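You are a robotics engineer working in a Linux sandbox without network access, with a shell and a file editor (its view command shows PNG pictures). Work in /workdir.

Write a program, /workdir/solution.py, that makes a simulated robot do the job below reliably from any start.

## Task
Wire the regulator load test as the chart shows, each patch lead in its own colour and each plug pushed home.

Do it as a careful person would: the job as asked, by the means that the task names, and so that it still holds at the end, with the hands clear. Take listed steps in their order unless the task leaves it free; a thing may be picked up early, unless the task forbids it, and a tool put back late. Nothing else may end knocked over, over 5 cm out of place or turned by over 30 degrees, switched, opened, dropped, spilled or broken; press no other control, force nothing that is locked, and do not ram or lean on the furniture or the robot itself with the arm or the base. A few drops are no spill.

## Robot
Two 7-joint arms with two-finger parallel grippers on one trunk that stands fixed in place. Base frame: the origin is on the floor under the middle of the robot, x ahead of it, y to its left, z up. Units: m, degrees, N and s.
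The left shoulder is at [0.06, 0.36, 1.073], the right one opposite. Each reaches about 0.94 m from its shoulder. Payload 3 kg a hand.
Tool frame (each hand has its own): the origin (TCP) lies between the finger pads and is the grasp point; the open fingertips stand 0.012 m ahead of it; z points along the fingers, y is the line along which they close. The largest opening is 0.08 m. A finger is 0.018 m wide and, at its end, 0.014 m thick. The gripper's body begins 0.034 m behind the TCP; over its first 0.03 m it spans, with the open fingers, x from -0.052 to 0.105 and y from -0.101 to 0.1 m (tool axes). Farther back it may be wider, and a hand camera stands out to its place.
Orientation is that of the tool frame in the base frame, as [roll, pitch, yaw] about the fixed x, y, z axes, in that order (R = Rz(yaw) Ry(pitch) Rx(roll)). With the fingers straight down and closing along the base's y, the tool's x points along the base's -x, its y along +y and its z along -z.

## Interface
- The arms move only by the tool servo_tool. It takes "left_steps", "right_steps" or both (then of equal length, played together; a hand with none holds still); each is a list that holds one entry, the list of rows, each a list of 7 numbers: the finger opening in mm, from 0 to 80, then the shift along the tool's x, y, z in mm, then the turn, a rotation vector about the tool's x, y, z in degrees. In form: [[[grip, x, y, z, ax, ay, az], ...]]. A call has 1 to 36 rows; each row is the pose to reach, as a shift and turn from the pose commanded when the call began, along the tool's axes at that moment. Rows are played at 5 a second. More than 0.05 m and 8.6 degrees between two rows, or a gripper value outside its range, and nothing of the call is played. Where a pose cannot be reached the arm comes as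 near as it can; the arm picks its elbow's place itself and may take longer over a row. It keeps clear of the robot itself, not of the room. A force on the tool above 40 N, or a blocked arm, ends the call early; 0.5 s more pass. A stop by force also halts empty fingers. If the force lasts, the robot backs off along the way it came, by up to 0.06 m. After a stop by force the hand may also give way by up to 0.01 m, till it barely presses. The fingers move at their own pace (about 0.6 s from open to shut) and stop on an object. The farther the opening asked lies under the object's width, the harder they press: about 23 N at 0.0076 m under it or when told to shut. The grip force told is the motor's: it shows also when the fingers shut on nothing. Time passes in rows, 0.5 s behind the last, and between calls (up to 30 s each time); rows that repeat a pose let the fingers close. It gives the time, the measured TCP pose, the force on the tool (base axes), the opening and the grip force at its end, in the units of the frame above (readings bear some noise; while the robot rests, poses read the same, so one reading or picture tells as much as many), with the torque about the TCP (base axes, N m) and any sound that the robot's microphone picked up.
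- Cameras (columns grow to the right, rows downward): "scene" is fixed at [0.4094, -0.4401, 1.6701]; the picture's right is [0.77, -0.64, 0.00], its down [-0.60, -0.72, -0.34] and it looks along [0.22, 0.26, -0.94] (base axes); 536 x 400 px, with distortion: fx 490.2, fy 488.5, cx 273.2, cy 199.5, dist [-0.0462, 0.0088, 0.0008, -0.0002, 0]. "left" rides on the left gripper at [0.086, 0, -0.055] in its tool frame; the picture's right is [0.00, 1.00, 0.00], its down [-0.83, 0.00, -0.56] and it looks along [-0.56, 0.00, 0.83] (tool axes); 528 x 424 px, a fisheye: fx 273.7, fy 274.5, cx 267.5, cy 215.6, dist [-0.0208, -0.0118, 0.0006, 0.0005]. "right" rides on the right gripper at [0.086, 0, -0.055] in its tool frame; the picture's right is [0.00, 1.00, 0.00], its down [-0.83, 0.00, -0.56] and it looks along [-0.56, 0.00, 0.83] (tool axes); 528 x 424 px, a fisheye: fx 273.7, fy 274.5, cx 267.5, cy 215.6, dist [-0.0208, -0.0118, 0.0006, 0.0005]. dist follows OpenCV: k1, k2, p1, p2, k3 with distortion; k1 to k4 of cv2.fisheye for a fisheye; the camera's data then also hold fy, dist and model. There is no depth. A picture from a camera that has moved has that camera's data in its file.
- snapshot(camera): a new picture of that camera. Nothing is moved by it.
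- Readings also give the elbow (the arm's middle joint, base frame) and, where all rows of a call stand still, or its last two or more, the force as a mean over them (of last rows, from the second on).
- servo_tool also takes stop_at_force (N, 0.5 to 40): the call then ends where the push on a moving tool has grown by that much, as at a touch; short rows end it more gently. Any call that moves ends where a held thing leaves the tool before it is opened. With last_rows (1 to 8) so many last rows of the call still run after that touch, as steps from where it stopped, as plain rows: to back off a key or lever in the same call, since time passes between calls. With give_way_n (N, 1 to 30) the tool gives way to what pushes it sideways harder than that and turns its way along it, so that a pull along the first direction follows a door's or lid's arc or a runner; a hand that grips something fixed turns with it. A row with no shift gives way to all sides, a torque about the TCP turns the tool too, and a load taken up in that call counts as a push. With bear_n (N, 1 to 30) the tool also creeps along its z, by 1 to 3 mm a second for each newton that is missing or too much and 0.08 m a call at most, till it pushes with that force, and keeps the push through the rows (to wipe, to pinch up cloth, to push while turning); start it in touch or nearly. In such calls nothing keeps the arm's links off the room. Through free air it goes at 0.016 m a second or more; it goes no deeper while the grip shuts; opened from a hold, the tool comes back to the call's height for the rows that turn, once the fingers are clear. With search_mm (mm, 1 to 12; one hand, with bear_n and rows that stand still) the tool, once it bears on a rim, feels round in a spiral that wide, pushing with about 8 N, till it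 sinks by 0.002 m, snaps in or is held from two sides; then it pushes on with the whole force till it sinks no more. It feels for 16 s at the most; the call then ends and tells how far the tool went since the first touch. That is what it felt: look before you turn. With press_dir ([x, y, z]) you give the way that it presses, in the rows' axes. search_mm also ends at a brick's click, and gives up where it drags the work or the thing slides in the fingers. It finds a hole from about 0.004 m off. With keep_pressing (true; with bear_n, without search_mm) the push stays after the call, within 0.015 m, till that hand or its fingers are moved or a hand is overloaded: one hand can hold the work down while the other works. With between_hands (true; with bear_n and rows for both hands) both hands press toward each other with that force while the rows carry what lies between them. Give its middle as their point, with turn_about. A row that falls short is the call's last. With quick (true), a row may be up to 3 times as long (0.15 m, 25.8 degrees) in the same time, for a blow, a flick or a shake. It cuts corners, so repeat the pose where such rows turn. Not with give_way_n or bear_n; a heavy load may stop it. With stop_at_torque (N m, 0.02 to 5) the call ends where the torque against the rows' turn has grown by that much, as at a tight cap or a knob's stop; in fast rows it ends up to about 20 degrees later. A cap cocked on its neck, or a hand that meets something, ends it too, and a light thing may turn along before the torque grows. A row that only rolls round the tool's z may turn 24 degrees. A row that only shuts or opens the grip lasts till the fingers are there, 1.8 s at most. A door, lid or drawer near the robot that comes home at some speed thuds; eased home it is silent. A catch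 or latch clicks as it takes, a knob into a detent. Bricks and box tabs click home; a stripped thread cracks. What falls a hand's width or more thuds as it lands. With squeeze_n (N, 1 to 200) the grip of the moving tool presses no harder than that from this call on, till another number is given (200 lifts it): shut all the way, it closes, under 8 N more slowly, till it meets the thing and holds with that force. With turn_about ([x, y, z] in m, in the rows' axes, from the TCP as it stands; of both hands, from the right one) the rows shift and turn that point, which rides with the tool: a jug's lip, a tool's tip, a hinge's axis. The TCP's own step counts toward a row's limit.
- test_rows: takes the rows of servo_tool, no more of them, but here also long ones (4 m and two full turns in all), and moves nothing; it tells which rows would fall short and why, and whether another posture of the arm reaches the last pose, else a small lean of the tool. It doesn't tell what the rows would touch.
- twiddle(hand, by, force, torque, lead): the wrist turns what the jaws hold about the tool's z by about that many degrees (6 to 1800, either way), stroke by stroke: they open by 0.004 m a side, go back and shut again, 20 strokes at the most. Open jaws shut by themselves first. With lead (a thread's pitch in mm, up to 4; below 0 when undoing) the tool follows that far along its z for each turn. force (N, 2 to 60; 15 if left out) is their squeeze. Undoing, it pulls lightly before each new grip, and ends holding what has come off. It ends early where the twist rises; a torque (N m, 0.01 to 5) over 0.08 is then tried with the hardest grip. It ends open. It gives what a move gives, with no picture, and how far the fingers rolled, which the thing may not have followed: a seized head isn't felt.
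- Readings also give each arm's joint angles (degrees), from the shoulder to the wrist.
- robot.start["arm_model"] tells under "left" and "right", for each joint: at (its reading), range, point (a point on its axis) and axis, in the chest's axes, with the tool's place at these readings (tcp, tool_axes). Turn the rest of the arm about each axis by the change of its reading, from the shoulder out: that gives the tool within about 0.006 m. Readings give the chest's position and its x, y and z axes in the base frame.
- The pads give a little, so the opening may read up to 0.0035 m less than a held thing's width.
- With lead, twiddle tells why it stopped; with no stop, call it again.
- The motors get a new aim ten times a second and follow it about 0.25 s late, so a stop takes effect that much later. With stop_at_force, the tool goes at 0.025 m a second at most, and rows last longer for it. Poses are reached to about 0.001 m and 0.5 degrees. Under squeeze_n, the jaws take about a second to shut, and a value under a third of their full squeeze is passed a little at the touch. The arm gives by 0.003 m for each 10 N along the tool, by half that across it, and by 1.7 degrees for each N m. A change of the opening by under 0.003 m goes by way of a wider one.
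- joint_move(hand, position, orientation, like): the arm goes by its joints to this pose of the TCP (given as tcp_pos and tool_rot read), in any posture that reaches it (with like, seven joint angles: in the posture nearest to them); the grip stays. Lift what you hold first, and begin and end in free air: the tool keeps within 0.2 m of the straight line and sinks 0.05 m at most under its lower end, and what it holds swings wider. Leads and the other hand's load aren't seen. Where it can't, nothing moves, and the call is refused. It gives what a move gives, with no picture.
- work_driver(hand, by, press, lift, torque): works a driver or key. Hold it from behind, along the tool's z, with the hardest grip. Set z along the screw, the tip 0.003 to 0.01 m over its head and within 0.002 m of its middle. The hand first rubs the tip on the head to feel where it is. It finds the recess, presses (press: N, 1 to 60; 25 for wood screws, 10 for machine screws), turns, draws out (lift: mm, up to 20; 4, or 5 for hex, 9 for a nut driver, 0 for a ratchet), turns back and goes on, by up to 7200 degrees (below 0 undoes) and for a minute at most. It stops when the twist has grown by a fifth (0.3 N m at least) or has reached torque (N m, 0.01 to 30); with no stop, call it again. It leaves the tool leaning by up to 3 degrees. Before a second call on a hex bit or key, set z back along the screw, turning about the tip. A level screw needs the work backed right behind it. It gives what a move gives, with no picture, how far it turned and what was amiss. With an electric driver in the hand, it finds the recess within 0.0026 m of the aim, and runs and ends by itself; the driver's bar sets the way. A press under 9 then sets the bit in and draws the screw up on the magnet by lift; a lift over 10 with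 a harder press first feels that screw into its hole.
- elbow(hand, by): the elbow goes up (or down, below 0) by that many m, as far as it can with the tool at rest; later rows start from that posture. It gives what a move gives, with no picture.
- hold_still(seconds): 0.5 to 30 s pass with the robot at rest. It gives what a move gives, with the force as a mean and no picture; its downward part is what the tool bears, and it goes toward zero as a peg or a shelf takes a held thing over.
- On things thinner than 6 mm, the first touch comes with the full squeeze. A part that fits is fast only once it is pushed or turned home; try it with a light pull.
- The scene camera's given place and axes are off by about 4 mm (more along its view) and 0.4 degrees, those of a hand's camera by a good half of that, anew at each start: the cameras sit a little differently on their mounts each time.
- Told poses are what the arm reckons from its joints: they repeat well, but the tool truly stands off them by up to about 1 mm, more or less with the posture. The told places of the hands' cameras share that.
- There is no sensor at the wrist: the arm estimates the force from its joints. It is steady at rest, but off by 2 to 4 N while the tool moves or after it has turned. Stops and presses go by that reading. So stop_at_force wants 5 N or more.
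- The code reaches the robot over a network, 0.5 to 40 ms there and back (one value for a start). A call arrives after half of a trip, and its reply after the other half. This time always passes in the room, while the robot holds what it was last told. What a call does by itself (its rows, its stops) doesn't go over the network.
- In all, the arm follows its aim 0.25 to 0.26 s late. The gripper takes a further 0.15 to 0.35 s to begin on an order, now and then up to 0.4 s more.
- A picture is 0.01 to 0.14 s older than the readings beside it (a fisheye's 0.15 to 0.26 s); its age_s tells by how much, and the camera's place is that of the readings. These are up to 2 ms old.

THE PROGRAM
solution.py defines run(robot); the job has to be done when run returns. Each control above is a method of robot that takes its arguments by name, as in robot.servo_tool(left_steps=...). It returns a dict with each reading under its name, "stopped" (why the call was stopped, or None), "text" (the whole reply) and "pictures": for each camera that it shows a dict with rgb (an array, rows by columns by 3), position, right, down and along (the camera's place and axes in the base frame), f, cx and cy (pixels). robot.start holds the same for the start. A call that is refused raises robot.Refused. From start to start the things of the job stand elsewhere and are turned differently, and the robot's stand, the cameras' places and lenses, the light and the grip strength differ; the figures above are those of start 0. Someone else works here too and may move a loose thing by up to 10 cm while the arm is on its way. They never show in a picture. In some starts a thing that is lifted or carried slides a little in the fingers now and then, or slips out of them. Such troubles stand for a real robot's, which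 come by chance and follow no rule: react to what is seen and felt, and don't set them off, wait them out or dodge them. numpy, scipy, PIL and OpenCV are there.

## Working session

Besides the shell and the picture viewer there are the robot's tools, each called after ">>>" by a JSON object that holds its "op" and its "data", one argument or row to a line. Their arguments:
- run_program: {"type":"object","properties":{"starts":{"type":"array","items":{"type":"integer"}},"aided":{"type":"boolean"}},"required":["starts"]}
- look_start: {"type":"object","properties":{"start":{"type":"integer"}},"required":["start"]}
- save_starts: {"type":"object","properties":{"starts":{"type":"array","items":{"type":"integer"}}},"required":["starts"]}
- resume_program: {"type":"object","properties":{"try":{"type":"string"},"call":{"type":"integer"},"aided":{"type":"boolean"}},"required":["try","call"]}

Start 0 reads:
time_s: 0.0
left_tcp_pos: [0.4822, -0.0551, 0.9922]
left_tool_rot: [180.0, 0.0, 180.0]
left_contact_force: [0.0, 0.0, 0.0]
left_ft_torque: [0.0, 0.0, 0.0]
left_finger_gap: 0.0801
left_grasp_force: 0.1
left_joint angles: [41.2, 12.3, 3.5, 114.8, -0.9, 53.0, 45.2]
left_elbow: [0.168, 0.259, 1.3639]
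right_tcp_pos: [0.395, -0.3608, 1.067]
right_tool_rot: [180.0, 0.0, -180.0]
right_contact_force: [0.0, 0.0, 0.0]
right_ft_torque: [0.0, 0.0, 0.0]
right_finger_gap: 0.0801
right_grasp_force: 0.0
right_joint angles: [-1.0, -38.8, 0.8, 155.2, 0.6, 63.6, -0.6]
right_elbow: [-0.0728, -0.356, 1.371]
chest position: [0.0, 0.0, 1.0731]
chest axes: [[1.0, 0.0, 0.0], [0.0, 1.0, 0.0], [0.0, 0.0, 1.0]]
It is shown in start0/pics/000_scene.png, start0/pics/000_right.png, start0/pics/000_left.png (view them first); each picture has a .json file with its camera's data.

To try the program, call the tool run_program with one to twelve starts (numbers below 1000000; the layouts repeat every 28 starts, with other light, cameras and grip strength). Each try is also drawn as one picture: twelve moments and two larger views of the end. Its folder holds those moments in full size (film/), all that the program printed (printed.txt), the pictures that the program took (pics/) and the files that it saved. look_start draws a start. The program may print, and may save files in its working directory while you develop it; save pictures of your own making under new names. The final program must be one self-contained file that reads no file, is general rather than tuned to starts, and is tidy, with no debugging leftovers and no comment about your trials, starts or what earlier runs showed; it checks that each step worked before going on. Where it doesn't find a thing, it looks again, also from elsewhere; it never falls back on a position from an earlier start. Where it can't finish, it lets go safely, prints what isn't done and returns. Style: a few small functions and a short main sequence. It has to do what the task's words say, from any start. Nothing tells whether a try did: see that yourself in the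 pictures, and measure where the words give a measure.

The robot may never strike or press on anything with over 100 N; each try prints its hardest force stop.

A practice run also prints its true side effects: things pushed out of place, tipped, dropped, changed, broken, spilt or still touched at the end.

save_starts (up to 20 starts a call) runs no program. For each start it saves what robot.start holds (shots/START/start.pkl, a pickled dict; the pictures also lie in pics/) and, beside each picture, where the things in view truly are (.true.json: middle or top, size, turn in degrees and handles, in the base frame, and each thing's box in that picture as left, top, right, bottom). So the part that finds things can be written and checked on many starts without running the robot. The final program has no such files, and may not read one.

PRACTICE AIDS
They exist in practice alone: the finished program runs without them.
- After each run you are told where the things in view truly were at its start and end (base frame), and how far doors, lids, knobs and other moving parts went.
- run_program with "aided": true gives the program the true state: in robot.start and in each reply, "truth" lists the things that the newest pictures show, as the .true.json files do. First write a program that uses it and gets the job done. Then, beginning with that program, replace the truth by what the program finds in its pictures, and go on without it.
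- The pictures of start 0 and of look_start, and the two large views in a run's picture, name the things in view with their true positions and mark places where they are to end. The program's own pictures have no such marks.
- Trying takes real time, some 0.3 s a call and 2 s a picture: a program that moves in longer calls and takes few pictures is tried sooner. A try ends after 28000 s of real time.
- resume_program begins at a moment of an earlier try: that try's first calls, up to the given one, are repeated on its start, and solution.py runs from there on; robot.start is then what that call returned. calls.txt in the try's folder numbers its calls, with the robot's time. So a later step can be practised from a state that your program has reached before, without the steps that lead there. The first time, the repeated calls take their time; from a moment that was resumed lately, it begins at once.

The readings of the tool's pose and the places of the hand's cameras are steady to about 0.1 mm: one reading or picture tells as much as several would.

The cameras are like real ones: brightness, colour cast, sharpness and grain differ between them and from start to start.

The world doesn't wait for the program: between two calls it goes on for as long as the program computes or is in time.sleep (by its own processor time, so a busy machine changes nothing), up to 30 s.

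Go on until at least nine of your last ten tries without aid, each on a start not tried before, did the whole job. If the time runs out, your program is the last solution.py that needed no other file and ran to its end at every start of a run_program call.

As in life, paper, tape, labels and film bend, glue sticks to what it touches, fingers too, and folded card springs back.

```bash
cd /workdir; ls -laR . | head -50; cat start0/pics/*.json; nproc; free -g; python3 -c "import cv2,scipy,numpy;print(cv2.__version__,scipy.__version__,numpy.__version__)"
```

```text
.:
total 16
drwxr-xr-x  4 agent agent 4096 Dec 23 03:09 .
drwxr-xr-x 22 root  root  4096 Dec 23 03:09 ..
drwxr-xr-x  2 agent agent 4096 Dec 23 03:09 pics
drwxr-xr-x  3 agent agent 4096 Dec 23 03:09 start0

./pics:
total 8
drwxr-xr-x 2 agent agent 4096 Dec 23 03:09 .
drwxr-xr-x 4 agent agent 4096 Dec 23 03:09 ..

./start0:
total 12
drwxr-xr-x 3 agent agent 4096 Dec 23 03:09 .
drwxr-xr-x 4 agent agent 4096 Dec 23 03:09 ..
drwxr-xr-x 2 agent agent 4096 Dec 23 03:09 pics

./start0/pics:
total 1036
drwxr-xr-x 2 agent agent   4096 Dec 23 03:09 .
drwxr-xr-x 3 agent agent   4096 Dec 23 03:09 ..
-rw-r--r-- 1 agent agent    274 Jan  1  1970 000_left.json
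-rw-r--r-- 1 agent agent 359319 Jan  1  1970 000_left.png
-rw-r--r-- 1 agent agent    274 Jan  1  1970 000_right.json
-rw-r--r-- 1 agent agent 323089 Jan  1  1970 000_right.png
-rw-r--r-- 1 agent agent    276 Jan  1  1970 000_scene.json
-rw-r--r-- 1 agent agent 353575 Jan  1  1970 000_scene.png
{"position": [0.3962, -0.0554, 1.0469], "right": [0.0017, 1.0, -0.0006], "down": [0.8273, -0.001, 0.5618], "along": [0.5618, -0.0014, -0.8273], "f": 273.7, "cx": 267.5, "cy": 215.6, "fy": 274.5, "dist": [-0.0208, -0.0118, 0.0006, 0.0005], "model": "fisheye", "age_s": 0.202}{"position": [0.3104, -0.3608, 1.1213], "right": [0.0014, 1.0, 0.0002], "down": [0.8278, -0.0012, 0.5611], "along": [0.5611, -0.0006, -0.8278], "f": 273.7, "cx": 267.5, "cy": 215.6, "fy": 274.5, "dist": [-0.0208, -0.0118, 0.0006, 0.0005], "model": "fisheye", "age_s": 0.222}{"position": [0.4094, -0.4401, 1.6701], "right": [0.7662, -0.6426, 0.0], "down": [-0.6038, -0.72, -0.3421], "along": [0.2198, 0.2621, -0.9397], "f": 490.2, "cx": 273.2, "cy": 199.5, "fy": 488.5, "dist": [-0.0462, 0.0088, 0.0008, -0.0002, 0], "model": "radial", "age_s": 0.087}2
               total        used        free      shared  buff/cache   available
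Mem:               3           0           3           0           0           3
Swap:              0           0           0
4.12.0 1.16.1 2.3.5
```

View /workdir/start0/pics/000_scene.png

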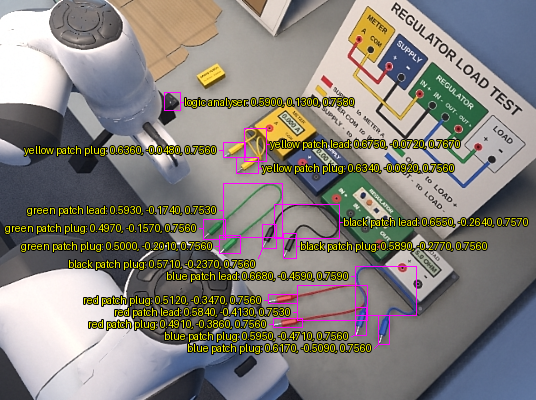

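View /workdir/start0/pics/000_left.png

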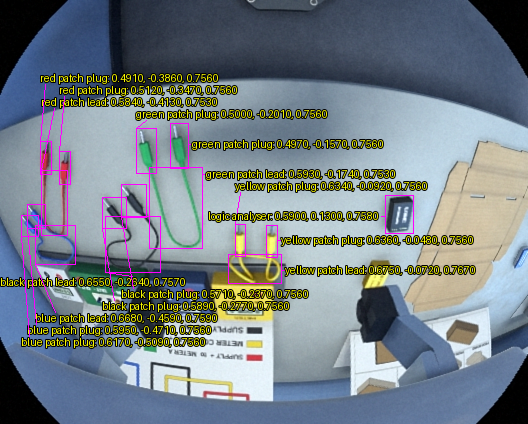

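View /workdir/start0/pics/000_right.png

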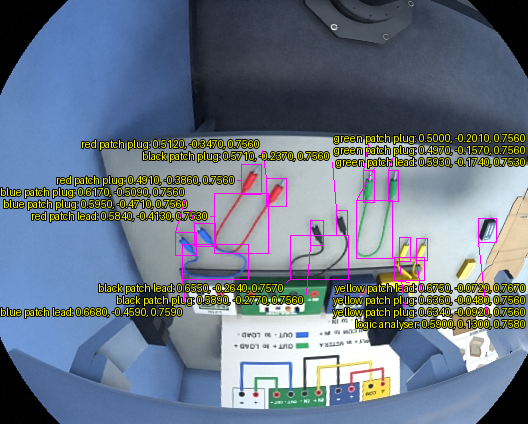

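>>> {"op": "save_starts", "data": {
  "starts": [0,1,2,3,4,5,6,7,8,9,10,11,12,13]
}}

```text
shots/0: start.pkl, pics/000_scene.true.json, pics/000_right.true.json, pics/000_left.true.json
shots/1: start.pkl, pics/000_scene.true.json, pics/000_right.true.json, pics/000_left.true.json
shots/2: start.pkl, pics/000_scene.true.json, pics/000_right.true.json, pics/000_left.true.json
shots/3: start.pkl, pics/000_scene.true.json, pics/000_right.true.json, pics/000_left.true.json
shots/4: start.pkl, pics/000_scene.true.json, pics/000_right.true.json, pics/000_left.true.json
shots/5: start.pkl, pics/000_scene.true.json, pics/000_right.true.json, pics/000_left.true.json
shots/6: start.pkl, pics/000_scene.true.json, pics/000_right.true.json, pics/000_left.true.json
shots/7: start.pkl, pics/000_scene.true.json, pics/000_right.true.json, pics/000_left.true.json
shots/8: start.pkl, pics/000_scene.true.json, pics/000_right.true.json, pics/000_left.true.json
shots/9: start.pkl, pics/000_scene.true.json, pics/000_right.true.json, pics/000_left.true.json
shots/10: start.pkl, pics/000_scene.true.json, pics/000_right.true.json, pics/000_left.true.json
shots/11: start.pkl, pics/000_scene.true.json, pics/000_right.true.json, pics/000_left.true.json
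shots/12: start.pkl, pics/000_scene.true.json, pics/000_right.true.json, pics/000_left.true.json
shots/13: start.pkl, pics/000_scene.true.json, pics/000_right.true.json, pics/000_left.true.json
```

```bash
cd /workdir; ls shots/0/pics; cat shots/0/pics/000_scene.true.json; echo; python3 -c "
import pickle
d=pickle.load(open('shots/0/start.pkl','rb'))
for k,v in d.items():
    if k=='pictures':
        for c,p in v.items(): print(c,{a:(b.shape if hasattr(b,'shape') else b) for a,b in p.items()})
    else: print(k,repr(v))
"
```

```text
000_left.json
000_left.png
000_left.true.json
000_right.json
000_right.png
000_right.true.json
000_scene.json
000_scene.png
000_scene.true.json
{"time_s": 0.0, "things": [{"name": "yellow patch lead", "centre": [0.675, -0.072, 0.767], "corners": [[0.662, -0.049, 0.756], [0.661, -0.107, 0.771], [0.687, -0.086, 0.762], [0.684, -0.042, 0.78]], "top_z": 0.794, "box": [244, 128, 266, 161]}, {"name": "yellow patch plug", "centre": [0.636, -0.048, 0.756], "size": [0.012, 0.012, 0.054], "yaw": -93.0, "tilt": 90, "foot_top_z": [0.75, 0.762], "box": [223, 142, 245, 157]}, {"name": "yellow patch plug", "centre": [0.634, -0.092, 0.756], "size": [0.012, 0.012, 0.054], "yaw": -92.0, "tilt": 90, "foot_top_z": [0.75, 0.762], "box": [236, 157, 258, 173]}, {"name": "green patch lead", "centre": [0.593, -0.174, 0.753], "corners": [[0.645, -0.155, 0.752], [0.523, -0.156, 0.756], [0.526, -0.2, 0.756], [0.647, -0.186, 0.752]], "top_z": 0.756, "box": [223, 183, 282, 237]}, {"name": "green patch plug", "centre": [0.497, -0.157, 0.756], "size": [0.012, 0.012, 0.054], "yaw": -86.0, "tilt": 90, "foot_top_z": [0.75, 0.762], "box": [203, 219, 225, 239]}, {"name": "green patch plug", "centre": [0.5, -0.201, 0.756], "size": [0.012, 0.012, 0.054], "yaw": -86.0, "tilt":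 90, "foot_top_z": [0.75, 0.762], "box": [219, 235, 240, 253]}, {"name": "black patch lead", "centre": [0.655, -0.264, 0.757], "corners": [[0.631, -0.216, 0.752], [0.594, -0.226, 0.756], [0.667, -0.318, 0.761], [0.692, -0.29, 0.765]], "top_z": 0.766, "box": [274, 204, 339, 238]}, {"name": "black patch plug", "centre": [0.571, -0.237, 0.756], "size": [0.012, 0.012, 0.054], "yaw": -65.0, "tilt": 90, "foot_top_z": [0.75, 0.762], "box": [262, 224, 276, 248]}, {"name": "black patch plug", "centre": [0.589, -0.277, 0.756], "size": [0.012, 0.012, 0.054], "yaw": -65.0, "tilt": 90, "foot_top_z": [0.75, 0.762], "box": [283, 233, 296, 258]}, {"name": "red patch lead", "centre": [0.584, -0.413, 0.753], "corners": [[0.535, -0.36, 0.756], [0.513, -0.398, 0.756], [0.623, -0.452, 0.752], [0.638, -0.425, 0.752]], "top_z": 0.756, "box": [297, 285, 367, 320]}, {"name": "red patch plug", "centre": [0.512, -0.347, 0.756], "size": [0.012, 0.012, 0.054], "yaw": -119.0, "tilt": 90, "foot_top_z": [0.75, 0.762], "box": [268, 294, 297, 303]}, {"name": "red patch plug", "centre": [0.491, -0.386, 0.756], "size": [0.012, 0.012, 0.054], "yaw": -119.0, "tilt": 90, "foot_top_z": [0.75, 0.762], "box": [273, 318, 302, 327]}, {"name": "blue patch lead", "centre": [0.668, -0.459, 0.759], "corners": [[0.68, -0.409, 0.758], [0.646, -0.407, 0.755], [0.639, -0.496, 0.756], [0.687, -0.519, 0.761]], "top_z": 0.766, "box": [355, 266, 416, 315]}, {"name": "blue patch plug", "centre": [0.595, -0.471, 0.756], "size": [0.012, 0.012, 0.054], "yaw": -60.0, "tilt": 90, "foot_top_z": [0.75, 0.762], "box": [355, 307, 366, 335]}, {"name": "blue patch plug", "centre": [0.617, -0.509, 0.756], "size": [0.012, 0.012, 0.054], "yaw": -60.0, "tilt": 90, "foot_top_z": [0.75, 0.762], "box": [378, 315, 389, 344]}, {"name": "logic analyser",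 "centre": [0.59, 0.13, 0.758], "size": [0.05, 0.032, 0.016], "yaw": 7.0, "tilt": 0, "foot_top_z": [0.75, 0.766], "box": [164, 92, 180, 110]}]}
stopped None
text 'time_s: 0.0\nleft_tcp_pos: [0.4822, -0.0551, 0.9922]\nleft_tool_rot: [180.0, 0.0, 180.0]\nleft_contact_force: [0.0, 0.0, 0.0]\nleft_ft_torque: [0.0, 0.0, 0.0]\nleft_finger_gap: 0.0801\nleft_grasp_force: 0.1\nleft_joint angles: [41.2, 12.3, 3.5, 114.8, -0.9, 53.0, 45.2]\nleft_elbow: [0.168, 0.259, 1.3639]\nright_tcp_pos: [0.395, -0.3608, 1.067]\nright_tool_rot: [180.0, 0.0, -180.0]\nright_contact_force: [0.0, 0.0, 0.0]\nright_ft_torque: [0.0, 0.0, 0.0]\nright_finger_gap: 0.0801\nright_grasp_force: 0.0\nright_joint angles: [-1.0, -38.8, 0.8, 155.2, 0.6, 63.6, -0.6]\nright_elbow: [-0.0728, -0.356, 1.371]\nchest position: [0.0, 0.0, 1.0731]\nchest axes: [[1.0, 0.0, 0.0], [0.0, 1.0, 0.0], [0.0, 0.0, 1.0]]'
time_s 0.0
left_tcp_pos [0.4822, -0.0551, 0.9922]
left_tool_rot [180.0, 0.0, 180.0]
left_contact_force [0.0, 0.0, 0.0]
left_ft_torque [0.0, 0.0, 0.0]
left_finger_gap 0.0801
left_grasp_force 0.1
left_joint angles [41.2, 12.3, 3.5, 114.8, -0.9, 53.0, 45.2]
left_elbow [0.168, 0.259, 1.3639]
right_tcp_pos [0.395, -0.3608, 1.067]
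right_tool_rot [180.0, 0.0, -180.0]
right_contact_force [0.0, 0.0, 0.0]
right_ft_torque [0.0, 0.0, 0.0]
right_finger_gap 0.0801
right_grasp_force 0.0
right_joint angles [-1.0, -38.8, 0.8, 155.2, 0.6, 63.6, -0.6]
right_elbow [-0.0728, -0.356, 1.371]
chest position [0.0, 0.0, 1.0731]
chest axes [[1.0, 0.0, 0.0], [0.0, 1.0, 0.0], [0.0, 0.0, 1.0]]
scene {'position': (3,), 'right': (3,), 'down': (3,), 'along': (3,), 'f': 490.2, 'cx': 273.2, 'cy': 199.5, 'fy': 488.5, 'dist': (5,), 'model': 'radial', 'age_s': 0.087, 'rgb': (400, 536, 3)}
right {'position': (3,), 'right': (3,), 'down': (3,), 'along': (3,), 'f': 273.7, 'cx': 267.5, 'cy': 215.6, 'fy': 274.5, 'dist': (4,), 'model': 'fisheye', 'age_s': 0.222, 'rgb': (424, 528, 3)}
left {'position': (3,), 'right': (3,), 'down': (3,), 'along': (3,), 'f': 273.7, 'cx': 267.5, 'cy': 215.6, 'fy': 274.5, 'dist': (4,), 'model': 'fisheye', 'age_s': 0.202, 'rgb': (424, 528, 3)}
arm_model {'left': {'at': [41.17, 12.26, 3.52, 114.76, -0.93, 52.98, 45.16], 'range': [[-164.0, 164.0], [-99.0, 99.0], [-164.0, 164.0], [6.0, 174.0], [-164.0, 164.0], [-33.0, 179.0], [-209.0, 119.0]], 'point': [[0.06, 0.36, 0.0], [0.06, 0.36, 0.0], [0.1105, 0.3158, 0.3088], [0.1677, 0.2591, 0.2913], [0.42, 0.0073, 0.1262], [0.42, 0.0073, 0.1262], [0.482, -0.0551, 0.0192]], 'axis': [[0.0, 0.0, -1.0], [0.6582, 0.7528, 0.0], [-0.1598, 0.1397, -0.9772], [0.7021, 0.7119, -0.013], [-0.5632, 0.5664, 0.6016], [0.7091, 0.7051, 0.0], [-0.0004, 0.0004, 1.0]], 'slides': [False, False, False, False, False, False, False], 'tcp': [0.4821, -0.0552, -0.0808], 'tool_axes': [[-1.0, 0.0, -0.0004], [0.0, 1.0, -0.0004], [0.0004, -0.0004, -1.0]]}, 'right': {'at': [-1.01, -38.76, 0.8, 155.22, 0.58, 63.57, -0.65], 'range': [[-164.0, 164.0], [-99.0, 99.0], [-164.0, 164.0], [6.0, 174.0], [-164.0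, 164.0], [-33.0, 179.0], [-209.0, 119.0]], 'point': [[0.06, -0.36, 0.0], [0.06, -0.36, 0.0], [-0.1378, -0.3565, 0.2464], [-0.0735, -0.3565, 0.298], [0.307, -0.3599, 0.2008], [0.307, -0.3599, 0.2008], [0.395, -0.3608, 0.0938]], 'axis': [[0.0, 0.0, 1.0], [0.0176, 0.9998, 0.0], [-0.626, 0.011, 0.7797], [0.0067, 0.9999, -0.0088], [0.8952, -0.0099, -0.4455], [0.0112, 0.9999, 0.0003], [-0.0004, 0.0003, -1.0]], 'slides': [False, False, False, False, False, False, False], 'tcp': [0.3949, -0.3608, -0.0062], 'tool_axes': [[-1.0, -0.0001, 0.0004], [-0.0001, 1.0, 0.0003], [-0.0004, 0.0003, -1.0]]}}
```

>>> {"op": "save_starts", "data": {
  "starts": [14,15,16,17,18,19,20,21,22,23,24,25,26,27]
}}

```text
shots/14: start.pkl, pics/000_scene.true.json, pics/000_right.true.json, pics/000_left.true.json
shots/15: start.pkl, pics/000_scene.true.json, pics/000_right.true.json, pics/000_left.true.json
shots/16: start.pkl, pics/000_scene.true.json, pics/000_right.true.json, pics/000_left.true.json
shots/17: start.pkl, pics/000_scene.true.json, pics/000_right.true.json, pics/000_left.true.json
shots/18: start.pkl, pics/000_scene.true.json, pics/000_right.true.json, pics/000_left.true.json
shots/19: start.pkl, pics/000_scene.true.json, pics/000_right.true.json, pics/000_left.true.json
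shots/20: start.pkl, pics/000_scene.true.json, pics/000_right.true.json, pics/000_left.true.json
shots/21: start.pkl, pics/000_scene.true.json, pics/000_right.true.json, pics/000_left.true.json
shots/22: start.pkl, pics/000_scene.true.json, pics/000_right.true.json, pics/000_left.true.json
shots/23: start.pkl, pics/000_scene.true.json, pics/000_right.true.json, pics/000_left.true.json
shots/24: start.pkl, pics/000_scene.true.json, pics/000_right.true.json, pics/000_left.true.json
shots/25: start.pkl, pics/000_scene.true.json, pics/000_right.true.json, pics/000_left.true.json
shots/26: start.pkl, pics/000_scene.true.json, pics/000_right.true.json, pics/000_left.true.json
shots/27: start.pkl, pics/000_scene.true.json, pics/000_right.true.json, pics/000_left.true.json
```

```bash
cd /workdir; mkdir -p v; cat > mont.py <<'E'
import sys,cv2,numpy as np
def mont(files,out,cols,scale=1.0,labels=None):
    ims=[cv2.imread(f) if isinstance(f,str) else f for f in files]
    h=max(i.shape[0] for i in ims);w=max(i.shape[1] for i in ims)
    rows=(len(ims)+cols-1)//cols
    M=np.zeros((rows*h,cols*w,3),np.uint8)
    for k,i in enumerate(ims):
        M[(k//cols)*h:(k//cols)*h+i.shape[0],(k%cols)*w:(k%cols)*w+i.shape[1]]=i
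        if labels: cv2.putText(M,str(labels[k]),((k%cols)*w+5,(k//cols)*h+20),0,0.6,(0,0,255),2)
    if scale!=1: M=cv2.resize(M,None,fx=scale,fy=scale,interpolation=cv2.INTER_CUBIC if scale>1 else cv2.INTER_AREA)
    cv2.imwrite(out,M)
E
python3 -c "
from mont import *
for j in range(3):
    r=list(range(j*9,j*9+9))
    mont([f'shots/{i}/pics/000_scene.png' for i in r],f'v/m{j}.png',3,1,r)
"
```

```text
(no output)
```

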